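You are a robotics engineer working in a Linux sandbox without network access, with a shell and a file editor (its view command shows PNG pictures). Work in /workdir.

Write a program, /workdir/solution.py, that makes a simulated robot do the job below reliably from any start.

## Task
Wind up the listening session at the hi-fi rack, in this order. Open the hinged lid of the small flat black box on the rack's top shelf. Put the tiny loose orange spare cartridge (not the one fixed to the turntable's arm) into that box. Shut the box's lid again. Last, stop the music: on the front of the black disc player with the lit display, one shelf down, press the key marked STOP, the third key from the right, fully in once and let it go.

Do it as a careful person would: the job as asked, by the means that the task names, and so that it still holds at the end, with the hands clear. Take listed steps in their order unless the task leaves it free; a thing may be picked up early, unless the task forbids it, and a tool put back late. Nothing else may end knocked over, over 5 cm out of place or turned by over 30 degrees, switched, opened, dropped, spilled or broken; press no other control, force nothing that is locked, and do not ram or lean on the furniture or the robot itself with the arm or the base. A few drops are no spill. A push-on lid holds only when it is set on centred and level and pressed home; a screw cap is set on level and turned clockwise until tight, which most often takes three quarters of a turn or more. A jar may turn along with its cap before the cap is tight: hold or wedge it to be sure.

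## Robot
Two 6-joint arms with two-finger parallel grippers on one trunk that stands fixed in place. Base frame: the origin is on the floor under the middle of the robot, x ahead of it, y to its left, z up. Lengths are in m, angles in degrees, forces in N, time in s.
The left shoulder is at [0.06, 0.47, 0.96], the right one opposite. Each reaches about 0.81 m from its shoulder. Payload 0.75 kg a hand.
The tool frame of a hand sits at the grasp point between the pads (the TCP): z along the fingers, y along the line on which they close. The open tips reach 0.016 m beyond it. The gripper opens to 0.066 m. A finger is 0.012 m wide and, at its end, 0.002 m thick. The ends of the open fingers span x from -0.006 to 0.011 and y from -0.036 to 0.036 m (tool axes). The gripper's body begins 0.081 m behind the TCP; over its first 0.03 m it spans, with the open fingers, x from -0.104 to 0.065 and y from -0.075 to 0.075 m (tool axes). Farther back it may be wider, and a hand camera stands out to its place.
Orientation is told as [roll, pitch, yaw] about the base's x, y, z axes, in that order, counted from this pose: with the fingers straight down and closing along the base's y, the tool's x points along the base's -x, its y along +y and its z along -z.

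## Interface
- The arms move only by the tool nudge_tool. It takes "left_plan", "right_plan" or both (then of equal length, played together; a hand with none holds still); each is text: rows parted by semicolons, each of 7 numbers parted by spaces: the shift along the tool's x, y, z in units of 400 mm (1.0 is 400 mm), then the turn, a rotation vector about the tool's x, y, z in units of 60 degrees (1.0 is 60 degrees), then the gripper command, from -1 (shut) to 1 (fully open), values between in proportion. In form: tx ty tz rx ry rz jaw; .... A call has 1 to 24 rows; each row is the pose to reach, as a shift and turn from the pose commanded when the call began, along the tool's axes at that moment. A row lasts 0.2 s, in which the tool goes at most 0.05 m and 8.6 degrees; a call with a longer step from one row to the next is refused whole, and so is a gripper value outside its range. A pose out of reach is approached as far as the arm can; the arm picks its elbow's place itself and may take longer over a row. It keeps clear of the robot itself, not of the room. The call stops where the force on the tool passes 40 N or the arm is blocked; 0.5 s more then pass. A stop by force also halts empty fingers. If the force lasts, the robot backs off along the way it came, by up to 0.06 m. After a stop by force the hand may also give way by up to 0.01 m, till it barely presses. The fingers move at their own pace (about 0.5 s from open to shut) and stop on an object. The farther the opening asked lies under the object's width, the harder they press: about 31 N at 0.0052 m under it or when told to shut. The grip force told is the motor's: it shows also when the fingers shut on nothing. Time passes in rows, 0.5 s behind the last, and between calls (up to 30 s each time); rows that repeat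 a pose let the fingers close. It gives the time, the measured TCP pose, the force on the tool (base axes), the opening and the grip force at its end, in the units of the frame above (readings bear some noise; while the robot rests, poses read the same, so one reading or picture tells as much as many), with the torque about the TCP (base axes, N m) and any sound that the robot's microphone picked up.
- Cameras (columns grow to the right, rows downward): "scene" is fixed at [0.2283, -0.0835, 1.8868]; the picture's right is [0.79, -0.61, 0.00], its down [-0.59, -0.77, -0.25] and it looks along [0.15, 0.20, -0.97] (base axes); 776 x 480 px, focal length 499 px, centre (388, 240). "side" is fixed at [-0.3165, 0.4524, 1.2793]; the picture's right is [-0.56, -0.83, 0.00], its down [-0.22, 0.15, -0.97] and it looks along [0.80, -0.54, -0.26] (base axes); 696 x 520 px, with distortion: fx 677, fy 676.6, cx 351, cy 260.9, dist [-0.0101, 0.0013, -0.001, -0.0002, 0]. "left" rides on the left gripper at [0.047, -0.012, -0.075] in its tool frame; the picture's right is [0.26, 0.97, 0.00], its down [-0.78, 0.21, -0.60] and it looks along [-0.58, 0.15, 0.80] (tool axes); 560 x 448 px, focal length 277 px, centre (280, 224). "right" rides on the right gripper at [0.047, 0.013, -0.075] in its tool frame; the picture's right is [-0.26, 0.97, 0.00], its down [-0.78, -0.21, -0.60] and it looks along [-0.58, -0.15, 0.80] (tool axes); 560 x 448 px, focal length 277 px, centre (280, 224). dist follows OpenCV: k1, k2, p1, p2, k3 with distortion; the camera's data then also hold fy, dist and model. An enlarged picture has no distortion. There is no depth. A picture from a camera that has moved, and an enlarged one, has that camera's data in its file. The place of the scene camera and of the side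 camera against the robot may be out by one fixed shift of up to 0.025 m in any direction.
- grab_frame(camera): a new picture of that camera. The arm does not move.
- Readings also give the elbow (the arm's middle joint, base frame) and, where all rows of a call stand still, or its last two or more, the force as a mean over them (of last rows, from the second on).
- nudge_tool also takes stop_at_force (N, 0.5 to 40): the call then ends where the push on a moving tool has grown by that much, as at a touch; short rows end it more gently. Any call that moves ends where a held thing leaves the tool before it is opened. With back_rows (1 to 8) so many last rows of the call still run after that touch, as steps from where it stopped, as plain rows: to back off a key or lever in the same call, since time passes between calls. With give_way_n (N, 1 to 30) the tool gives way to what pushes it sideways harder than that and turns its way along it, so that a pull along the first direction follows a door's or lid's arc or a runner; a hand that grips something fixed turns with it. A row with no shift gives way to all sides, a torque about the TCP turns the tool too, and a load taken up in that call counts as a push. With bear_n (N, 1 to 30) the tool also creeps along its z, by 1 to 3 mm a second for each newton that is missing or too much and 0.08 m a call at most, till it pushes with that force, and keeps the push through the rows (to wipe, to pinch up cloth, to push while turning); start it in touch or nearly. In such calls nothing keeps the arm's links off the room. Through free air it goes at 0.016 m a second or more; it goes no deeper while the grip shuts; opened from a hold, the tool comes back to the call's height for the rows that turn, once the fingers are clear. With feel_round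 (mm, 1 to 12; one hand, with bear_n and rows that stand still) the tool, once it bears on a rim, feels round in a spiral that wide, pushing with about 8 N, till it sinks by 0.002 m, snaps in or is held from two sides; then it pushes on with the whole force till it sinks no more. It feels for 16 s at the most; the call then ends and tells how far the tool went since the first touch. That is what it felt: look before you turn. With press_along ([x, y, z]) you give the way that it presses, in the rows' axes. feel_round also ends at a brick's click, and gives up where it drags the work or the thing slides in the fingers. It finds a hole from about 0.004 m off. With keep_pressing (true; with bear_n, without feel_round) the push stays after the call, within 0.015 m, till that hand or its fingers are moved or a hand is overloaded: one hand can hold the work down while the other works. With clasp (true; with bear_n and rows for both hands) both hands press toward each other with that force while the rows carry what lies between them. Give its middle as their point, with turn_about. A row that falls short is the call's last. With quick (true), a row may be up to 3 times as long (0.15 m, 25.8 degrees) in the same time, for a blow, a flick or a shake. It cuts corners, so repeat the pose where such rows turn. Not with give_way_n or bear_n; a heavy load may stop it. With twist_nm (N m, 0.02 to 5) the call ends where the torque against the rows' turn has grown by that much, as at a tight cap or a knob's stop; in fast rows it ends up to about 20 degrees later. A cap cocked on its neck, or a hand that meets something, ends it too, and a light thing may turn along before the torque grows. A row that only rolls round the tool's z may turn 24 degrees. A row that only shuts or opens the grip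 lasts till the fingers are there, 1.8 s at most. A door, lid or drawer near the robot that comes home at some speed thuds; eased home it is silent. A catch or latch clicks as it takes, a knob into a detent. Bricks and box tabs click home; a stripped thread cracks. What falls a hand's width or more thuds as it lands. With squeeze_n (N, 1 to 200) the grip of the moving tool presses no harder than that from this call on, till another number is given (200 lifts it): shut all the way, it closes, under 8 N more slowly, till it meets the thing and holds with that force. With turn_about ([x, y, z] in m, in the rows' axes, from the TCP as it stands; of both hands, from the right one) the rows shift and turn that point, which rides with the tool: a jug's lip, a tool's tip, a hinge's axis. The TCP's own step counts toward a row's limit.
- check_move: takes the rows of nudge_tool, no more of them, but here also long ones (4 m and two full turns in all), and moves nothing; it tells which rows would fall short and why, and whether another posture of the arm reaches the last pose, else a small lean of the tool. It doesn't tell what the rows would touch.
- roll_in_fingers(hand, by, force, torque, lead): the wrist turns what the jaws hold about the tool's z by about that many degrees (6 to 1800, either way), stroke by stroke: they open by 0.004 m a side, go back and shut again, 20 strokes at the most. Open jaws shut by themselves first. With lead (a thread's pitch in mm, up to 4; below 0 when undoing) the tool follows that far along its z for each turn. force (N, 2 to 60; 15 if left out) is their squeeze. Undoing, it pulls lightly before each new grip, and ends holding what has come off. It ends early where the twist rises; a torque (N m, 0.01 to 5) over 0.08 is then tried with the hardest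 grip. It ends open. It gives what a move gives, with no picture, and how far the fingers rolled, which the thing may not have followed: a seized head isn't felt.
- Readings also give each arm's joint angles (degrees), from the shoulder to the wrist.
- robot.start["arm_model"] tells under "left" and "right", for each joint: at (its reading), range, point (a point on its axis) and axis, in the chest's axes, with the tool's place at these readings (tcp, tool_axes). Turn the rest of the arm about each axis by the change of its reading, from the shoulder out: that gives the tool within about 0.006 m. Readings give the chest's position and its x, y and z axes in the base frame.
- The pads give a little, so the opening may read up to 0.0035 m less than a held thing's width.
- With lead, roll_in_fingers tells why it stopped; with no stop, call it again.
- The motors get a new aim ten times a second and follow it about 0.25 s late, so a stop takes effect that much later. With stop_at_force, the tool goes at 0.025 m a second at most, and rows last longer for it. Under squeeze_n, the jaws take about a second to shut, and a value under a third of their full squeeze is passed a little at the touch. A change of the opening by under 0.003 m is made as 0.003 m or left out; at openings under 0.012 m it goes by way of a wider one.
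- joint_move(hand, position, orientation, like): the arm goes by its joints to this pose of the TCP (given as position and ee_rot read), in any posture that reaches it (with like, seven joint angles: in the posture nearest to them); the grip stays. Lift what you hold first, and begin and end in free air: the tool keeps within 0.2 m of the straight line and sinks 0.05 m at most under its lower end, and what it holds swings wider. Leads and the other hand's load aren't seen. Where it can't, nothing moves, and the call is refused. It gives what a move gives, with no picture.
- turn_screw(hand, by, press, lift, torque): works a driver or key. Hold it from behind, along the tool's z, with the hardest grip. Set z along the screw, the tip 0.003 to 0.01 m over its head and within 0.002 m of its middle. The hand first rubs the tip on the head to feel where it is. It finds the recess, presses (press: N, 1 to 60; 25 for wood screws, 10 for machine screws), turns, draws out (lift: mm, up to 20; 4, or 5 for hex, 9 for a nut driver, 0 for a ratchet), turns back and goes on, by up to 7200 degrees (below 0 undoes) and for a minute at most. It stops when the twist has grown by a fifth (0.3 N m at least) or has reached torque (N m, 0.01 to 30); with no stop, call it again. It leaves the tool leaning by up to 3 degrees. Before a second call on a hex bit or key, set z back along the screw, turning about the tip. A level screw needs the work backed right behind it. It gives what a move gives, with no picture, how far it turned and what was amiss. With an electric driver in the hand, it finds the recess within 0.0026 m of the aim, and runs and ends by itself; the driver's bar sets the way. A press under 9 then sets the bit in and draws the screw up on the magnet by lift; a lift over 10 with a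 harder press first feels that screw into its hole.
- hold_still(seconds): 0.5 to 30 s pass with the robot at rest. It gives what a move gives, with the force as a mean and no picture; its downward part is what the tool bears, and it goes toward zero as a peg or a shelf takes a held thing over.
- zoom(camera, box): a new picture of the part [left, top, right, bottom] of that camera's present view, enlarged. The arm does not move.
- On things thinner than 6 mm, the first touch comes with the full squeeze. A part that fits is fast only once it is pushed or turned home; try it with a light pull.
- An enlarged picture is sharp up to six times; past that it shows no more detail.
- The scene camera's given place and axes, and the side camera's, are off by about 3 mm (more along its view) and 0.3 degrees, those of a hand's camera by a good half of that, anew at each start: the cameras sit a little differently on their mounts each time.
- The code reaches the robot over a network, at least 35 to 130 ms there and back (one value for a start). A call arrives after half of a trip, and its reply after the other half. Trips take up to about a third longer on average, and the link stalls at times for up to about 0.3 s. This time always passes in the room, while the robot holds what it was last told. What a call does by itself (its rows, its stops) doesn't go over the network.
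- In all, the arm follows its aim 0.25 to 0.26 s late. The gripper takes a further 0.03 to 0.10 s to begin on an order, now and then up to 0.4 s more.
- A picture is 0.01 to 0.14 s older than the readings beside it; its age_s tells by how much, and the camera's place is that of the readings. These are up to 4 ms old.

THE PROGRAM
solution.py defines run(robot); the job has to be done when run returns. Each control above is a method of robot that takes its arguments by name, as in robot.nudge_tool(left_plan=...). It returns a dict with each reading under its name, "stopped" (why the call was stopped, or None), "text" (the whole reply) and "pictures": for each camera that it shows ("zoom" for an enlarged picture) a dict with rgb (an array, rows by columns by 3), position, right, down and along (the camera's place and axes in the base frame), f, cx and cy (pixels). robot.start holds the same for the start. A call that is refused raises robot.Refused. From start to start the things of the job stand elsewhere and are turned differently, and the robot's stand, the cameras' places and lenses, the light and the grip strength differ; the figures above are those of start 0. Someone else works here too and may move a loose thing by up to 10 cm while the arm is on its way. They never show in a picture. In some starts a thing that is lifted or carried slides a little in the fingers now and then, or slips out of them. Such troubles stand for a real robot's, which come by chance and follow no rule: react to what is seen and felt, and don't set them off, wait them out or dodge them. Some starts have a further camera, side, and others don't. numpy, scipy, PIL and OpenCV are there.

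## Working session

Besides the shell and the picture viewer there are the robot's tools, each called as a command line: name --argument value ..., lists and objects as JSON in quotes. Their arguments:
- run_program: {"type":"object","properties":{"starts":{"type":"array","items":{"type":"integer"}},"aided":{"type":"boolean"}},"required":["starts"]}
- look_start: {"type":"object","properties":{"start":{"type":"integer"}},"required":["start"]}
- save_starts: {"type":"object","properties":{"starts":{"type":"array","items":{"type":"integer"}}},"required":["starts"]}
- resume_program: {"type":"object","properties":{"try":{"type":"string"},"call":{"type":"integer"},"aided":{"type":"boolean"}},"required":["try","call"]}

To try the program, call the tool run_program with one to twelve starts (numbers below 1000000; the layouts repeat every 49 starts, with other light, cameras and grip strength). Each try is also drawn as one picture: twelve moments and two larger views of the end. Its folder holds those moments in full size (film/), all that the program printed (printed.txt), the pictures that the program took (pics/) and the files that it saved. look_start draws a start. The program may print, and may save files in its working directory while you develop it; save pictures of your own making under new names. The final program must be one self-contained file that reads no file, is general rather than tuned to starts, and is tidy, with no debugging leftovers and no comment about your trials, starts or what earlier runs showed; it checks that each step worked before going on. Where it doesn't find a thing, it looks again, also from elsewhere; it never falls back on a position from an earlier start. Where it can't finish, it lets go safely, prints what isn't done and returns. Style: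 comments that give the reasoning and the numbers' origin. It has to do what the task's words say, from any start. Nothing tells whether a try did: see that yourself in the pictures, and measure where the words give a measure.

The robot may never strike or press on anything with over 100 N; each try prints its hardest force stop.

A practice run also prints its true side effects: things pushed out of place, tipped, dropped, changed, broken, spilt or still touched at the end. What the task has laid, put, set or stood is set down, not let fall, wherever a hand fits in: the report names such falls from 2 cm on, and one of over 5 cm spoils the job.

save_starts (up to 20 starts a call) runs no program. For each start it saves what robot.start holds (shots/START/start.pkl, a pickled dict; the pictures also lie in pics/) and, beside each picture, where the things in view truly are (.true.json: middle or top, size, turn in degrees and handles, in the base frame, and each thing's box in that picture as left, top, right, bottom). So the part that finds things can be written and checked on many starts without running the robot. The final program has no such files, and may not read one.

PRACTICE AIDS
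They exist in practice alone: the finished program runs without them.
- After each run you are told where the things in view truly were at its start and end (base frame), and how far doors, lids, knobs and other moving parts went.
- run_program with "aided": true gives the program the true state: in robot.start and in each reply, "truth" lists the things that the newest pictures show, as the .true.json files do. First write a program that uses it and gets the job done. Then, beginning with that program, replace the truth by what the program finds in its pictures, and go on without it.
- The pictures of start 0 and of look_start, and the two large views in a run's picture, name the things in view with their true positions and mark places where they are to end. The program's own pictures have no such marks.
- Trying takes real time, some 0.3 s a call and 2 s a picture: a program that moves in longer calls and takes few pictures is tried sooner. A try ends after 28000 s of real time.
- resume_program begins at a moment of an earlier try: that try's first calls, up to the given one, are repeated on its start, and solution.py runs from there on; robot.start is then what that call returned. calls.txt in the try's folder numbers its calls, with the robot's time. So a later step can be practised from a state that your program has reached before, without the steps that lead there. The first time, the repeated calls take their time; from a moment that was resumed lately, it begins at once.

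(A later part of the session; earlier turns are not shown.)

```bash
cd /workdir && cat src/h_job.py
```

```text
# ---------------------------------------------------------------- the job

TIPS = np.array([0.002, 0, TIP_Z])        # between the fingertips, in the tool's frame
TIPS_LOW = np.array([0.008, 0, TIP_Z])    # their edge that comes down first on a slant

# Places of the fingertips with heading, dip and roll. They show the rack from all the ways that
# the hands will work from, and keep 5 cm from it, as its place is known only to 3 cm at first.
SURVEY = {
    "left": [(-0.08, 0.05, 0.28, 0, 75, 0), (-0.10, -0.10, 0.20, -30, 70, 0), (-0.10, 0.02, 0.13, -20, 42, 0),
             (-0.06, 0.12, 0.20, -20, 70, 0), (-0.05, 0.12, 0.15, -45, 50, 0), (0.04, 0.14, 0.13, -95, 50, 0),
             (0.05, 0.18, 0.09, -90, 10, -90)],
    "right": [(-0.08, -0.45, 0.28, 0, 75, 0), (-0.09, -0.30, 0.23, 30, 65, 0), (-0.10, -0.38, 0.14, -15, 55, 0),
              (-0.09, -0.25, 0.08, 25, 38, 0), (-0.09, -0.36, 0.09, 0, 40, -50), (-0.09, -0.36, 0.07, 0, 40, 0)]}

LANE_X, LANE_Y = (0.0, 0.05), 0.074            # here the box's corners pass the plinth, and it can't tip off the shelf
AT_WALL = Pose(yawed(-90), [0.05, 0.066, 0])    # the box with its hinge toward the plinth
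CRACK_Z, CRACK_GAP = 0.017, 0.017    # the upper fingertip then lifts the lip by 9 mm; the catch lets go at 4 mm
GRIP_Z = 0.0075    # of the fingertips on the cartridge: their lowest corner then just clears the shelf
STAND_OFF = 0.018    # from the keys, while the hand gets there
CARRY = 0.010      # it is carried this low, so that it comes to no harm if it slips


def tips_at(place, heading, dip, roll=0, point=TIPS):
    return with_point_at(place, aim(heading, dip, roll), point)


def on_lid(place, z, heading, roll=0):
    return tips_at([place[0], place[1], z], heading, 65, roll, TIPS_LOW)


def edgewise(x, y, z, dip, gap=0.0):
    """The hand on edge and pointing at the plinth's side, with its lower fingertip at this place."""
    return tips_at([x, y, z], -90, dip, -90, TIPS + gap / 2 * Y)


def box_solids(box, lid):
    """The box as cuboids to keep clear of: one if it is shut, else its walls and its lid."""
    x, y = BOX_LONG / 2, BOX_WIDE / 2
    if lid == 0:
        return [(box, (-x, -y, 0), (x, y, LID_Z))]
    return [(box, (-x, -y, 0), (x, WALL - y, RIM_Z)), (box, (-x, y - WALL, 0), (x, y, RIM_Z)),
            (box, (-x, -y, 0), (WALL - x, y, RIM_Z)), (box, (x - WALL, -y, 0), (x, y, RIM_Z)),
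            (box @ lid_frame(lid), (-LID_LONG, -y, 0), (0, y, LID_Z - RIM_Z))]


class Job:
    def __init__(self, robot):
        self.robot = robot
        self.left, self.right = Arm(robot, "left"), Arm(robot, "right")
        self.left.other, self.right.other = self.right, self.left
        self.box = self.box_home = self.cartridge = None
        self.lid = 0

    # ------------------------------------------------------------ looking round

    def look_round(self):
        self.left.origin = self.right.origin = self.seek_rack()
        self.survey(self.left, 0.04)
        self.left.park()
        self.right.origin = self.left.origin
        self.survey(self.right, 0.02)
        self.right.park()

    def seek_rack(self):
        for swing in (0, 0.5, -0.4):    # radians outward at the shoulders, in case an arm hides it
            for arm, out in ((self.left, 1), (self.right, -1)):
                arm.follow(joint_line(arm.goal, arm.rest + [out * swing, 0, 0, 0, 0, 0]))
            origin = find_rack(View(self.robot.grab_frame(camera="scene")["pictures"]["scene"]))
            if origin is not None:
                return origin
        raise Failed("the rack isn't seen")

    def survey(self, arm, reach):
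        for _ in self.tour(arm, SURVEY[arm.side]):
            pass
        calibrate(arm, reach)

    def tour(self, arm, places, room=FREE_AIR):
        """Pictures from those of these places that the arm gets to."""
        for x, y, z, *angles in places:
            q = arm.posture(tips_at([x, y, z], *angles))
            if q is not None and arm.clearance(q) > room:
                arm.go(q, jaw=OPEN)
                yield arm.look()

    # ------------------------------------------------------------ moving the box

    def note_box(self, box, lid=0):
        self.box, self.lid = box, lid
        self.left.obstacles = self.right.obstacles = box_solids(box, lid)

    def seek_box(self):
        """Find the shut box anywhere beside the turntable."""
        for view in self.tour(self.left, [(-0.04, 0.10, 0.18, -25, 68), (0.04, 0.13, 0.18, -40, 68),
                                          (-0.12, 0.06, 0.18, -20, 68), (0.04, 0.16, 0.15, -80, 68)], 0.015):
            box = find_box(view, [(self.left.pose @ TIPS)[0] + 0.08, 0.05], 0.17)
            if box:
                return self.note_box(box)
        raise Failed("the box isn't seen")

    def hover_over_box(self, heading):
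        """Bring the fingertips just over the lid, and make sure that the box is still there."""
        arm = self.left
        for _ in range(5):
            arm.go(on_lid(self.box.p - 0.015 * yawed(heading)[:, 0], LID_Z + 0.025, heading), jaw=0.058)
            box = find_box(arm.look(), self.box.p, 0.07)
            if box is None:
                self.seek_box()
                continue
            moved = box.apart(self.box)[0]
            self.note_box(box)
            if moved < 0.02:
                return
        raise Failed("the box keeps moving")

    def bring_box(self, goal, near, straight):
        """Drag the shut box with two fingertips on its lid till it is this near (m, degrees) to a pose.

        The tips are too close together to twist it on the spot against the shelf's friction,
        but while it slides it turns with them, by some 80 %. So it is turned on a zigzag.
        """
        for _ in range(12):
            heading = -66 - np.clip(wrap(goal.yaw - self.box.yaw), -50, 50) / 2
            self.hover_over_box(heading)
            box, rest = self.box, wrap(goal.yaw - self.box.yaw)
            self.box_home = self.box_home or box
            if abs(rest) < straight and box.apart(goal)[0] < near:
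                return True
            angle, way = np.clip(1.25 * rest, -52, 52) if abs(rest) >= straight / 2 else 0, []
            if abs(angle) > 12:
                first, passes = int(box.p[0] < np.mean(LANE_X)), int(np.ceil(abs(angle) / 17.5))
                way = [(np.array([box.p[0], LANE_Y, 0]), 0)]
                way += [(np.array([LANE_X[(first + i) % 2], LANE_Y, 0]), angle * (i + 1) / passes) for i in range(passes)]
            if abs(rest) < 36:    # the box trails the tips by some 4 mm
                step = goal.p - (way[-1][0] if way else box.p)
                way.append((goal.p + 0.004 * step / max(np.linalg.norm(step), 0.004), angle))
            self.stroke(heading, way)
        return False

    def stroke(self, heading, way):
        """Press on the middle of the lid, and go through these places and turns."""
        arm, box = self.left, self.box
        arm.slide([on_lid(box.p, z, heading) for z in (LID_Z + 0.008, LID_Z - 0.005)], step=0.008)
        self.feel_height()
        sunk = LID_Z - 0.009    # the arm gives 1 to 2 N a millimetre
        place, turned = way[-1]
        roll = -2.5 * np.sign(turned)    # the soft wrist would otherwise roll off the finger that has to push
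        arm.slide([on_lid(box.p, sunk, heading)] + [on_lid(p, sunk, heading + a, roll) for p, a in way],
                  step=0.008, angle=4)
        arm.ease()
        arm.slide([arm.pose.shifted(0.025 * Z)])
        self.note_box(Pose(yawed(box.yaw + 0.8 * turned), place))

    def feel_height(self):
        """The fingertips rest on the shut lid: that gives the rack's height better than the pictures do."""
        arm = self.left
        arm.origin = arm.origin + np.clip((arm.pose @ TIPS_LOW)[2] - LID_Z, -0.004, 0.004) * Z

    # ------------------------------------------------------------ the lid

    def open_lid(self):
        """The box is too wide to grip and too light to stay put under a pull on its lid. So it is turned
        with its hinge to the plinth, which holds it while two fingertips spread the lid from the body."""
        if self.box is None:
            self.seek_box()
        for push in (25, 28, 30, 28, 32, 30):    # as read, with some 6 N of friction
            self.bring_lid_down()
            if not self.bring_box(AT_WALL, 0.012, 8):
                raise Failed("the box doesn't follow the fingers")
            wall = self.crack_lid(push)
            if abs(wall - BOX_LONG) < 0.012 and self.get_under_lid(wall):
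                self.left.origin = self.left.origin + (wall - BOX_LONG) * Y    # touch is surer than the pictures
                self.raise_lid()
            if self.look_into_box():
                return
        raise Failed("the lid doesn't open")

    def crack_lid(self, push):
        """Push the box to the plinth with the lower fingertip, which sticks to the wall by friction, and
        lift the lid's lip out of its catch with the upper one. Gives the y at which the wall was felt."""
        arm, x, front = self.left, self.box.p[0], (self.box @ (-BOX_LONG / 2 * X))[1]
        arm.go(edgewise(x, front + 0.034, CRACK_Z, -4), jaw=0)    # pointing up keeps the upper tip off the wall
        arm.slide([edgewise(x, front + 0.012, CRACK_Z, -4)], step=0.008)
        arm.true_up()
        drift = 0
        for y in BOX_LONG - np.arange(0.010, 0.045, 0.004):    # the outstretched arm gives only 0.6 N a millimetre
            if arm.slide([edgewise(x - drift, y, CRACK_Z, -4)], step=0.005):
                y += 0.005    # the force passed the robot's limit
                break
            tip = arm.pose @ TIPS
            if arm.force[1] > push or np.linalg.norm(arm.force) > 36 or tip[1] < BOX_LONG - 0.012:
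                break
            drift += 0.6 * (tip[0] - x)    # the wrist swerves, which would use up the friction
        wall = (arm.pose @ TIPS)[1]
        arm.slide([edgewise(x - drift, y, CRACK_Z, -4, CRACK_GAP)], step=0.004, jaw=CRACK_GAP)
        arm.slide([edgewise(x, BOX_LONG + 0.018, CRACK_Z, -4, CRACK_GAP)], step=0.008)
        return wall

    def get_under_lid(self, wall):
        """Touch the wall again, lift the freed lid by its lip, and dip the hand about the lower tip.

        The upper tip can only go in if the lid has come up; else it pushes the lower one off the wall by 7 mm.
        """
        arm, x = self.left, self.box.p[0]
        arm.slide([edgewise(x, wall + 0.015, CRACK_Z, -2)], step=0.004, jaw=0)
        arm.slide([edgewise(x, wall - 0.010, CRACK_Z, -2)], step=0.005)
        arm.slide([edgewise(x, wall - 0.010, CRACK_Z + 0.001, 0, CRACK_GAP)], step=0.004, jaw=CRACK_GAP)
        arm.slide([edgewise(x, wall - 0.005, CRACK_Z + 0.002, 25, CRACK_GAP)], step=0.004, angle=4)
        if (arm.pose @ (TIPS + CRACK_GAP / 2 * Y))[1] < wall + 0.0035:
            return True
        arm.slide([edgewise(x, wall + 0.03, CRACK_Z, 15, CRACK_GAP)], step=0.006, jaw=0.012)
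        return False

    def raise_lid(self):
        """With the upper fingertip under it, swing the lid up and lay it flat against the plinth.

        The last push is under the plinth's top edge, so that a gap for a finger stays between lid and cover.
        """
        arm, x, gap = self.left, self.box.p[0], 0.045
        arm.slide([edgewise(x, BOX_LONG, 0.017, 35, 0.030)], step=0.004, angle=4, jaw=0.030)
        arm.slide([edgewise(x, BOX_LONG + 0.002, 0.017, 35, gap)], step=0.004, jaw=gap)
        clear = [edgewise(x, BOX_LONG + 0.007, z, 35, gap) for z in (0.019, RIM_Z + 0.005)]    # of the front wall
        arm.slide(clear + [edgewise(x, y, z, 33, -gap) for y, z in ((0.080, 0.078), (0.055, 0.090))], step=0.008)
        arm.slide([edgewise(x, y, z, 36, -0.02) for y, z in ((0.030, 0.085), (0.014, 0.072), (0.003, 0.070))],
                  step=0.006, jaw=0.02)
        arm.slide([edgewise(x, 0.03, 0.075, 36, -0.02), edgewise(x, 0.10, 0.11, 30, -0.02)])
        self.note_box(Pose(AT_WALL.R, [x, 0.068, 0]), 90)

    def look_into_box(self):
        """Look at the box from the side; gives that picture if its lid is up, else None."""
        x = self.box.p[0]
        for view in self.tour(self.left, [(x - 0.10, 0.08, 0.16, -20, 62), (x - 0.09, 0.08, 0.10, -20, 50),
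                                          (x - 0.13, 0.09, 0.19, -15, 68)], 0.015):
            box = find_box(view, self.box.p, 0.11)    # the label shows only while the lid is down
            if box:
                return self.note_box(box)
            box = find_open_box(view, self.box, 0.11)
            lid = lid_angle(view, box) if box else 0
            if lid:
                self.note_box(box, lid)
                return view if lid > 78 else None
        return self.seek_box()

    def shut_lid(self):
        """Shut it, and put the box back. A stiff catch is pressed home there, where the shelf backs the lip."""
        heard = len(self.left.sounds)
        self.bring_lid_down()
        self.put_box_back()
        for _ in range(2):
            if not self.left.clicked(heard):
                self.press_lid(self.box @ ((0.012 - BOX_LONG / 2) * X))
                self.put_box_back()
        if not self.left.clicked(heard):
            raise Failed("the lid's catch doesn't click")

    def bring_lid_down(self):
        for _ in range(4):
            if self.lid == 0:
                return
            if self.lid > 35:
                self.lower_lid()
            self.press_lid([self.box.p[0], SHELF_LEFT - 0.010])    # any further out, the box would tip
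            self.look_into_box()
        raise Failed("the lid doesn't come down")

    def lower_lid(self):
        """Hook one finger over the lid's top, with the other one under it in case it falls, and bring it down.

        The finger also slides toward the hinge: that friction pins the light box, which else might tip.
        """
        arm, gap = self.left, 0.032 if self.lid > 80 else 0

        def behind(angle, radius, lean):
            _, y, z = self.box @ lid_frame(angle) @ (-radius, 0, LID_Z - RIM_Z + 0.006)
            R = turn(-np.radians(lean) * Y) @ aim(-90, np.clip(angle - 20, 28, 58), -90)
            return with_point_at([self.box.p[0], max(y, -0.004), z], R, TIPS - gap / 2 * Y)    # the cover is at -0.0075

        for lean in (0, 12, 24):    # toward the robot, for more reach
            start = behind(self.lid, LID_LONG + 0.018, lean)
            arc = [behind(angle, radius, lean)
                   for angle, radius in zip(np.linspace(self.lid, 28, 6), np.linspace(LID_LONG - 0.008, 0.090, 6))]
            q = arm.posture(start.shifted(0.012 * (Y + Z)))
            if q is not None and arm.track([start] + arc, q) is not None:
                break
        arm.go(q, jaw=gap)
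        arm.slide([start], step=0.008)
        arm.true_up()
        arm.slide(arc, step=0.006)
        arm.slide([arm.pose.shifted(-0.05 * arm.pose.R[:, 2])], step=0.01)
        self.note_box(self.box, 28)

    def press_lid(self, place):
< truncated lines 295-311 >
...      distance, angle = self.box.apart(self.box_home)
        if distance > 0.04 or angle > 25:
            raise Failed("the box doesn't go back to its place")

    # ------------------------------------------------------------ the cartridge

    def seek_cartridge(self, arm=None):
        """Look along the shelf, beginning with this arm's camera."""
        for arm in (self.right, self.left) if arm is self.right else (self.left, self.right):
            arm.other.park()
            for view in self.tour(arm, CARTRIDGE_LOOKS[arm.side], 0.015):
                self.cartridge = find_cartridge(view)
                if self.cartridge:
                    return
        raise Failed("the cartridge isn't seen")

    def plan_to_box(self, cartridge):
        """A grip of the left hand, and the poses that carry the cartridge from there into the box; or None."""
        y = cartridge.p[1]
        low, high = GRIP_Z + CARRY, RIM_Z + 0.02
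        inside = self.box.p[:2] + (0.006, 0.012)    # leaves the slanting fingers most room between the walls
        beside = [min(-0.03, self.box.p[0] - 0.08), inside[1] - 0.01]
        for heading, dip, q in grips(self.left, cartridge):
            # Only a steeper hand fits into the box. Tilted by under 35 degrees, the cartridge settles flat.
            steep = [(h, d) for d in (62, 55, 68) for h in (-30, -20, -45) if d - dip <= 35]
            free = [(h, d) for h in (15, 0, -15, -30, -45, -60) for d in (27, 36, 45, 55, 65, 72)]
            stations = [(lifted(cartridge), None)]
            if y < -0.05:
                stations += [((-0.021, y + 0.04, low), None), ((-0.023, -0.005, low), free)]
            stations += [((*beside, low + 0.003), free), ((*beside, high), free), ((*inside, high), steep),
                         ((*inside, WALL + 0.009), None)]
            poses = find_way(self.left, q, (heading, dip), stations, set())
            if poses:
                return heading, dip, poses
        return None

    def plan_relay(self, cartridge):
        """A grip of the right hand, and poses that set the cartridge down where the left one gets it; or None."""
        y = cartridge.p[1]
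        for heading, dip, q in grips(self.right, cartridge):
            plans = []
            for to in np.arange(-0.04, y + 0.02, -0.025):
                ends = [(h, dip) for h in (0, 15, -15, 30)
                        if next(grips(self.left, Pose(yawed(h), [-0.021, to, 0])), None)]
                stations = [(lifted(cartridge), None), ((-0.021, to, GRIP_Z + CARRY), ends),
                            ((-0.021, to, GRIP_Z - 0.001), None)]
                poses = find_way(self.right, q, (heading, dip), stations, set())
                if poses:
                    plans.append((heading, dip, poses))
            if plans:
                return plans[len(plans) // 2]    # well within the reach of both
        return None

    def stow_cartridge(self):
        seen = (find_cartridge(view) for view in self.right.views + self.left.views)
        self.cartridge = next(filter(None, seen), None)
        arm = self.left
        for _ in range(8):
            if self.cartridge is None:
                self.seek_cartridge(arm)
            self.right.park()
            arm, plan = self.left, self.plan_to_box(self.cartridge)
            if plan is None:
                self.left.park()
                arm, plan = self.right, self.plan_relay(self.cartridge)
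            if plan is None:    # seemingly out of reach: see whether it really lies there
                self.cartridge = None
                continue
            heading, dip, poses = plan
            if not self.pick(arm, heading, dip):
                continue
            self.carry(arm, poses)
            if arm is self.left:
                view = self.look_into_box()
                if view and holds_cartridge(view, self.box):
                    return
                self.cartridge = view and find_cartridge(view)
                if not view:
                    self.open_lid()
            else:
                self.cartridge = find_cartridge(arm.look())
        raise Failed("the cartridge doesn't get into the box")

    def pick(self, arm, heading, dip):
        """Look again from close by, as it may have been moved, and take it; tells whether it is held."""
        expected = self.cartridge
        arm.go(over(tips_at([*expected.p[:2], GRIP_Z], heading, dip)), jaw=OPEN)
        self.cartridge = find_cartridge(arm.look())
        if self.cartridge is None or np.linalg.norm((self.cartridge.p - expected.p)[:2]) > 0.012:
            return False
        grip = tips_at([*self.cartridge.p[:2], GRIP_Z], heading, dip)
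        arm.slide([grip.toward(over(grip), 0.5)], step=0.008, jaw=0.05)
        arm.true_up()
        arm.slide([grip], step=0.006)
        arm.set_jaw(0)
        if arm.gap > 0.010:    # it is 16 mm wide, and the pads give 3.5 mm
            return True
        self.let_go(arm)
        self.cartridge = find_cartridge(arm.look())
        return False

    def carry(self, arm, poses):
        """Carry and set down. The robot ends a move by itself if the thing slips out."""
        stopped = arm.slide(poses[:-1], step=0.012)
        if not stopped and arm.gap > 0.010:
            arm.true_up()
            arm.slide(poses[-1:], step=0.006)
        self.let_go(arm)

    def let_go(self, arm):
        arm.set_jaw(max(arm.gap + 0.014, 0.03))
        arm.ease()
        arm.slide([over(arm.pose)], step=0.008)

    # ------------------------------------------------------------ the key

    def press_stop(self):
        arm = self.right
        self.left.park()
        way = self.plan_to_key()
        arm.go(way[0], jaw=0)
        arm.true_up()
        self.thread(way)
        try:
            # Without a click the key wasn't pressed, so another try is no second press.
            if not any(self.press_key(self.seek_key(way[-1]) + miss * Z, way[-1]) for miss in (0, 0.004, -0.004)):
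                raise Failed("the STOP key doesn't click")
        finally:
            self.back_out(way)

    def back_out(self, way):
        """Where the slot is tight the hand may jam on its way up, so it then rests under the shelf, touching nothing."""
        arm = self.right
        arm.slide(way[:-3:-1], step=0.008)
        for first in range(len(way) - 3, 0, -3):
            path = arm.track(way[first::-1][:3], arm.goal + arm.offset, 0.008, 4)
            if path is None or arm.clearance(path, 0).min() < 0.007 or arm.follow(path):
                return
        arm.park()

    def press_key(self, key, stand_off):
        """Push in steps till it clicks, which is half way in, and two steps more; tells whether it clicked."""
        arm, heard, left = self.right, len(self.right.sounds), 2
        arm.slide([before_key(key, 0.008, stand_off.R)], step=0.005)
        arm.true_up()
        for depth in np.arange(0, 0.03, 0.003):    # the soft wrist droops under the push, so the aim rises
            stopped = arm.slide([before_key(key + 0.3 * depth * Z, -depth, stand_off.R)], step=0.004)
            left -= arm.clicked(heard)
            if stopped or left < 0 or arm.force[0] < -32:
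                break
        arm.slide([stand_off], step=0.008)
        return arm.clicked(heard)

    def plan_to_key(self):
        """The roomiest way found from free air to just before the key. The hand points square at it if it can."""
        arm, slants, plans = self.right, [], []
        for angles in product((0, 20), range(25, 62, 3), (-90, 90)):
            q = arm.posture(before_key(STOP_KEY, 0.01, aim(*angles)))
            if q is not None and arm.track([before_key(STOP_KEY, -0.03, aim(*angles))], q) is not None:
                slants.append((min(arm.clearance(q, fingers=False), 0.022) - 1e-4 * (5 * angles[0] + angles[1]), angles))
        for (_, angles), y in product(sorted(slants, reverse=True)[:4], (STOP_KEY[1], -0.30, SHELF_MIDDLE)):
            way = way_under_shelf(arm, y, *angles)
            q = arm.posture(way[0])
            path = None if q is None else arm.track(way, q)
            if path is not None:
                plans.append((arm.clearance(path, 0).min(), way))
                if plans[-1][0] > 0.013:
                    break
        room, way = max(plans, key=lambda plan: plan[0], default=(-1, None))
        if room < -0.002:
            raise Failed("the STOP key is out of reach")
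        return way

    def thread(self, way):
        for first in range(0, len(way), 6):
            self.right.slide(way[first:first + 6], step=0.008, angle=4)

    def seek_key(self, stand_off):
        for aside, down in ((0.022, 0.010), (0.032, 0.006), (0.014, 0.014)):    # so that it shows past the fingers
            self.right.slide([stand_off.shifted(-aside * stand_off.R[:, 0] - down * Z)], step=0.008)
            key = find_stop_key(self.right.look())
            if key is not None:
                return key
        raise Failed("the STOP key isn't seen")


def before_key(key, distance, R):
    """The hand on edge with axes R, and the upper corner of its shut fingertips this far before a key."""
    return with_point_at(key - distance * X, R, TIPS + 0.002 * np.sign(R[0, 1]) * Y)


def way_under_shelf(arm, y, heading, dip, roll):
    """Poses that take the hand from free air through the slot between the robot's table and the top shelf to the key.

    The slot can be narrower than the rails are long, so they go through one end at a time. This is the
    roomiest way on a grid of the hand's x, z and dip, in the plane at this y.
    """
    goal = before_key(STOP_KEY, STAND_OFF, aim(heading, dip, roll))
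    pitch, rails, dips = 0.002, np.array([0, 0, -0.095]), np.arange(dip - 9, 116, 3)
    xs, zs = np.arange(-0.40, 0.12, pitch), np.arange(-0.34, 0.34, pitch)
    plane = np.stack(np.meshgrid(xs, [y], zs, indexing="ij"), -1)[:, 0]
    distance, room = np.float32(room_distance(plane + arm.origin, arm.origin)), []
    for angle in dips:
        outline = np.zeros((141, 141), np.uint8)
        for part in HAND_PARTS + [SHUT_FINGERS]:
            side_view = ((part - rails) @ aim(heading, angle, roll).T)[:, [2, 0]]
            cv2.polylines(outline, [cv2.convexHull(np.int32(np.round(side_view / pitch + 70)))], True, 1)
        room.append(cv2.erode(distance, outline)[70:-70, 70:-70])
    cost = (np.clip(room, -0.005, 0.03) + 0.006) ** -2
    nodes = np.arange(cost.size).reshape(cost.shape)
    a, b = (np.concatenate([np.delete(nodes, end, axis).ravel() for axis in range(3)]) for end in (0, -1))
    graph = coo_matrix((cost.flat[a] + cost.flat[b], (a, b)), shape=(cost.size, cost.size))
    goal_at_y = goal.shifted((y - STOP_KEY[1]) * Y)
    x, y, z = goal_at_y @ rails
    end = nodes[3, np.abs(xs[70:] - x).argmin(), np.abs(zs[70:] - z).argmin()]
    total, before = dijkstra(graph, directed=False, indices=end, return_predecessors=True)
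    path = [min(nodes[:, :, -1].ravel(), key=total.__getitem__)]
    while path[-1] != end:
        path.append(before[path[-1]])
    i, j, k = np.unravel_index(np.pad(path, 3, "edge"), cost.shape)
    steps = [np.convolve(values, np.ones(7) / 7, "valid")[::4] for values in (dips[i], xs[70 + j], zs[70 + k])]
    way = [with_point_at([x, y, z], aim(heading, angle, roll), rails) for angle, x, z in zip(*steps)]
    return way + [goal_at_y, goal]


CARTRIDGE_LOOKS = {
    "left": [(-0.10, -0.10, 0.20, -30, 70), (-0.08, 0.05, 0.22, -10, 72), (-0.09, -0.20, 0.12, -30, 50),
             (-0.10, -0.04, 0.10, -10, 45)],
    "right": [(-0.09, -0.30, 0.23, 30, 65), (-0.08, -0.45, 0.22, 0, 72), (-0.09, -0.25, 0.10, 25, 45),
              (-0.10, -0.40, 0.10, 0, 45)]}


def over(grip):
    """Where the hand comes from and goes to: back along the fingers and a little up."""
    return grip.shifted(0.018 * Z - 0.025 * grip.R[:, 2])


def lifted(cartridge):
    """Where the fingertips go first with it: a little up, and out from under the plinth if it lies there."""
    x, y, _ = cartridge.p
    return min(x, -0.018) if y < 0.02 else x, y, GRIP_Z + CARRY


def passable(arm, q, poses, gap):
    """Postures from q through these poses, if nothing but the shelf under the fingers comes near; else None."""
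    path = arm.track(poses, q)
    if path is None or arm.clearance(path, gap, ["shelf"]).min() < 0.004:
        return None
    return path if arm.clearance(path, fingers=False).min() > 0.007 else None


def grips(arm, cartridge):
    """Ways to take the cartridge, best first: heading, dip and the posture on it.

    Steeper than some 50 degrees the back of the hand meets the cover. The closing fingers
    turn the cartridge straight, so they need not be quite square to it.
    """
    square = (cartridge.yaw + 45) % 90 - 45
    options = [(abs(miss) + 0.7 * abs(dip - 45) + 0.1 * abs(side + miss), side + miss, dip)
               for side in (square - 90, square, square + 90) for miss in range(-24, 25, 8)
               for dip in (20, 27, 36, 45, 52) if abs(side + miss) < 55]
    for _, heading, dip in sorted(options):
        grip = tips_at([*cartridge.p[:2], GRIP_Z], heading, dip)
        q = arm.posture(grip)
        if q is not None and passable(arm, q, [grip, over(grip)], 0.05) is not None:
            yield heading, dip, q


def find_way(arm, q, angles, stations, dead_ends):
    """Poses through stations (a place of the fingertips, and its choice of heading and dip), or None.

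    The hand turns as little as it can. A station without a choice keeps the angles.
    """
    if not stations:
        return []
    place, choices = stations[0]
    for choice in sorted([angles] if choices is None else choices, key=lambda c: np.hypot(*np.subtract(c, angles))):
        pose = tips_at(place, *choice)
        if (len(stations), choice) in dead_ends or arm.posture(pose, q) is None:
            continue
        path = passable(arm, q, [pose], 0.03)
        if path is not None:
            rest = find_way(arm, path[-1], choice, stations[1:], dead_ends)
            if rest is not None:
                return [pose] + rest
            dead_ends.add((len(stations), choice))
    return None


def holds_cartridge(view, box):
    """Whether something orange lies between the box's walls, under its rim."""
    places = [box.inv() @ view.on_plane(blob.mean(0), WALL + CARTRIDGE[2] / 2) for blob in orange_blobs(view)]
    return any(abs(x) < BOX_LONG / 2 - WALL and abs(y) < BOX_WIDE / 2 - WALL for x, y, _ in places)


def run(robot):
    job = Job(robot)
    steps = [("look round", job.look_round), ("open the lid", job.open_lid),
             ("put the cartridge into the box", job.stow_cartridge),
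             ("shut the lid and put the box back", job.shut_lid), ("press STOP", job.press_stop)]
    for i, (_, step) in enumerate(steps):
        try:
            step()
        except (Failed, robot.Refused) as trouble:
            print(f"Stopped, as {trouble}. Not done: {'; '.join(name for name, _ in steps[i:])}.")
            return
    print("Done.")
```

```bash
cd /workdir && sed -n 290,315p src/h_job.py; cat src/f_box.py
```

```text
        arm.slide(arc, step=0.006)
        arm.slide([arm.pose.shifted(-0.05 * arm.pose.R[:, 2])], step=0.01)
        self.note_box(self.box, 28)

    def press_lid(self, place):
        """Press down on the lid here, in steps, till its catch clicks."""
        arm = self.left
        arm.go(on_lid(place, LID_Z + 0.025 + 0.09 * np.tan(np.radians(self.lid)), -76), jaw=0.02)
        heard = len(arm.sounds)
        for z in LID_Z - np.arange(0.002, 0.045, 0.004):
            stopped = arm.slide([on_lid(place, z, -76)], step=0.006)
            missed = (arm.pose @ TIPS_LOW)[2] < RIM_Z - 0.002
            if stopped or missed or arm.clicked(heard) or np.linalg.norm(arm.force) > 33:
                break
        arm.ease()
        arm.slide([arm.pose.shifted(0.03 * Z)])
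        self.note_box(self.box)

    def put_box_back(self):
        """Back to where it stood: it counts as in place within 5 cm and 30 degrees."""
        self.bring_box(self.box_home, 0.012, 10)
        distance, angle = self.box.apart(self.box_home)
        if distance > 0.04 or angle > 25:
            raise Failed("the box doesn't go back to its place")

    # ------------------------------------------------------------ the cartridge


# ---------------------------------------------------------------- finding the box
# The box's frame has its origin under the middle of its floor and x toward the hinge.

BOX_LONG, BOX_WIDE, RIM_Z, LID_Z = 0.120, 0.074, 0.026, 0.034
WALL = 0.004        # thickness of its walls and floor
LID_LONG = 0.122    # it stands 2 mm over the front wall
HINGE = np.array([BOX_LONG / 2, 0, RIM_Z])


def bitmap(text):
    return np.array([np.unpackbits(np.frombuffer(bytes.fromhex(row), np.uint8)) for row in text.split()], np.float32)


# "spare stylus" as printed on the middle of the lid, 0.5 mm a pixel. It reads toward the hinge.
LABEL = bitmap("""
    00000000000000000000000c000000 00000000000000000000000c000000 0000000000000000000c000c000000
    0000000100000000000c000c000000 07f1ff0fe1f8fc007f3fc0ec60c3f0 0e39e39c71f9c700e39ce0cc60c638
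    0c01c19c31c18300c19c60cc60ce18 0e01c18031c38300e01c718c60ce00 0f81c183f1838300781c318c60c780
    03f1c18ff183ff803f1c318c60c3f0 0079c19c31830000079c1b0c60c078 0019c19831838000019c1b0c60c018
    0819c19831838000c19c1f0c61c018 0c19e3987981c700c19c0e0c61ce18 0ff1ff1fddc0fe007f0f0e0c7fc7f8
    01c1cc071c8038001e060c041c03e0 0001c0000000000000000c00000000 0001c0000000000000001c00000000
    0001c0000000000000007800000000 0001c0000000000000007000000000""")


def blur(image, sigma):
    return cv2.GaussianBlur(image, (0, 0), sigma)


def flat_patch(view, frame, width, height, pitch):
    """The picture as seen square onto the xy plane of a frame, and where it is shown."""
    u, v = np.meshgrid(np.arange(width) - (width - 1) / 2, (height - 1) / 2 - np.arange(height))
    pixels = view.pixels(frame @ (np.stack([u, v, 0 * u], -1) * pitch))
    return view.sample(view.log[..., :2].mean(-1), pixels), view.shows(pixels)


def fit_print(view, pattern, frame, pitch):
    """Match a printed pattern that lies about at this frame; gives the correlation and the better frame."""
    pattern = np.pad(pattern, 12)
    height, width = pattern.shape
    image, shown = flat_patch(view, frame, width + 60, height + 36, pitch)
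    if shown[18:-18, 30:-30].mean() < 0.7:
        return 0, frame
    soft = max(0.8, 0.6 * np.linalg.norm(frame.p - view.camera.p) / view.f / pitch)    # the camera's own blur
    warp = np.float32([[1, 0, 30], [0, 1, 18]])
    try:
        for sigma in (3, 1.5, 0.5):
            score, warp = cv2.findTransformECC(blur(pattern, np.hypot(sigma, soft)), blur(image, sigma), warp,
                                               cv2.MOTION_AFFINE, (3, 40, 1e-4), shown.astype(np.uint8), 1)
    except cv2.error:
        return 0, frame
    wide, narrow = np.linalg.svd(warp[:, :2], compute_uv=False)
    view.warp = wide, narrow
    if wide > 1.2 or narrow < 0.8 or wide > 1.15 * narrow:    # the print doesn't lie in that plane
        return 0, frame
    u, v = warp @ [(width - 1) / 2, (height - 1) / 2, 1] - [(width + 59) / 2, (height + 35) / 2]
    angle = np.degrees(np.arctan2(-warp[1, 0], warp[0, 0]))
    return score, frame @ Pose(yawed(angle), [u * pitch, -v * pitch, 0])


def find_box(view, near, radius):
    """The shut box by its label, within a radius of a place; None if it isn't seen."""
    plane, size = Pose(np.eye(3), [*near[:2], LID_Z]), int(2000 * radius) + 84
    image, shown = flat_patch(view, plane, size, size, 0.001)
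    image = cv2.morphologyEx(blur(image, 1), cv2.MORPH_TOPHAT, np.ones((15, 15), np.uint8)) * shown
    label = blur(cv2.resize(np.pad(LABEL, ((74, 74), (24, 24))), (84, 84), interpolation=cv2.INTER_AREA), 1.3)
    window = np.pad(np.ones((32, 76), np.float32), ((26, 26), (4, 4)))
    guesses = []
    for angle in range(0, 180, 6):    # this blurred, it looks the same from both ends
        spin = cv2.getRotationMatrix2D((41.5, 41.5), angle, 1)
        pattern, mask = (cv2.warpAffine(part, spin, (84, 84)) for part in (label, window))
        pattern = (pattern - (pattern * mask).sum() / mask.sum()) * mask
        match, total, squares = (cv2.matchTemplate(a, b, cv2.TM_CCORR)
                                 for a, b in ((image, pattern), (image, mask), (image * image, mask)))
        match /= np.sqrt(np.maximum(squares - total ** 2 / mask.sum(), 0) + mask.sum() * 1e-4)
        _, score, _, (u, v) = cv2.minMaxLoc(match)
        guesses.append((score, angle, np.array([u - size / 2 + 42, size / 2 - 42 - v, 0]) * 0.001))
    fits = [fit_print(view, LABEL, plane @ Pose(yawed(angle + end), place), 0.0005)
            for _, angle, place in sorted(guesses, key=lambda guess: -guess[0])[:5] for end in (0, 180)]
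    score, frame = max(fits, key=lambda fit: fit[0])
    return frame.shifted(-LID_Z * Z) if score > 0.75 else None


def lid_frame(angle):
    """The lid in the box's frame, opened by this angle; its origin is on the hinge."""
    return Pose(turn(Y * np.radians(angle)), HINGE)


def outline(corners, pitch=0.008):
    """Points along a chain of straight edges, and the direction of the edge at each."""
    points, ways = [], []
    for a, b in zip(np.array(corners[:-1]), np.array(corners[1:])):
        count = int(np.linalg.norm(b - a) / pitch)
        points += list(a + (b - a) * ((np.arange(count) + 0.5) / count)[:, None])
        ways += [(b - a) / np.linalg.norm(b - a)] * count
    return np.array([points, ways])


def three_sides(back, front, half, z):
    return outline([(back, half, z), (front, half, z), (front, -half, z), (back, -half, z)])


RIM_EDGES = np.hstack([three_sides(BOX_LONG / 2, inset - BOX_LONG / 2, BOX_WIDE / 2 - inset, RIM_Z)
                       for inset in (0, WALL)])
LID_EDGES = [three_sides(-0.03, -LID_LONG, BOX_WIDE / 2, z) for z in (0, LID_Z - RIM_Z)]


def edge_fit(view, edges, R, p, sigma):
    """How well these edges lie on edges of the picture, from -1 to 1, for each pose (R[i], p[i])."""
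    grey = blur(view.log.mean(-1), sigma)
    slope = np.dstack(np.gradient(grey)[::-1]) * sigma
    points, ways = (part @ np.swapaxes(R, -1, -2) for part in edges)
    points = points + p[:, None]
    pixels = view.pixels(points)
    along = view.pixels(points + 0.001 * ways) - pixels
    along /= np.linalg.norm(along, axis=-1, keepdims=True)
    slope = np.vstack([view.sample(slope, pixels[i:i + 30000]) for i in range(0, len(p), 30000)])
    whole, lengthwise = (slope ** 2).sum(-1), (slope * along).sum(-1) ** 2
    fit = (whole - 3 * lengthwise) / (whole + 0.02 ** 2)    # steps under some 5 % in brightness count little
    return (np.maximum(fit, -0.5) * view.shows(pixels)).mean(1)


def find_open_box(view, near, reach):
    """The open box by its rim, within this reach along x of a pose; None if it isn't seen."""
    best = np.array([*near.p[:2], near.yaw])
    for spans, steps, sigma in (((reach, 0.02, 12), (0.002, 0.002, 3), 1.5), ((0.002, 0.002, 2), (5e-4, 5e-4, 0.5), 1)):
        grid = np.meshgrid(*[np.arange(-span, span + step / 2, step) for span, step in zip(spans, steps)])
        tried = best + np.stack(grid, -1).reshape(-1, 3)
        R = Rotation.from_euler("z", tried[:, 2:], degrees=True).as_matrix()
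        fit = edge_fit(view, RIM_EDGES, R, tried * [1, 1, 0], sigma)
        best = tried[fit.argmax()]
    view.fit = fit.max()
    return Pose(yawed(best[2]), best * [1, 1, 0]) if fit.max() > 0.3 else None


def lid_angle(view, box):
    """How far the lid of this box stands open, by the face of it that the camera sees; 0 if nothing fits."""
    angles = np.arange(6, 106.0)    # under 6 degrees its edges can't be told from the rim's
    lids = [box @ lid_frame(angle) for angle in angles]
    R, p = np.array([lid.R for lid in lids]), np.array([lid.p for lid in lids])
    inner, outer = (edge_fit(view, edges, R, p, 2) for edges in LID_EDGES)
    side = np.array([(lid.inv() @ view.camera.p)[2] - 0.004 for lid in lids])
    fit = np.where(side < 0, inner, outer) * (np.abs(side) > 0.025)    # edge on, it would fit any one line
    view.lid = np.r_[np.zeros(6), fit]
    return angles[fit.argmax()] if fit.max() > 0.35 else 0
```

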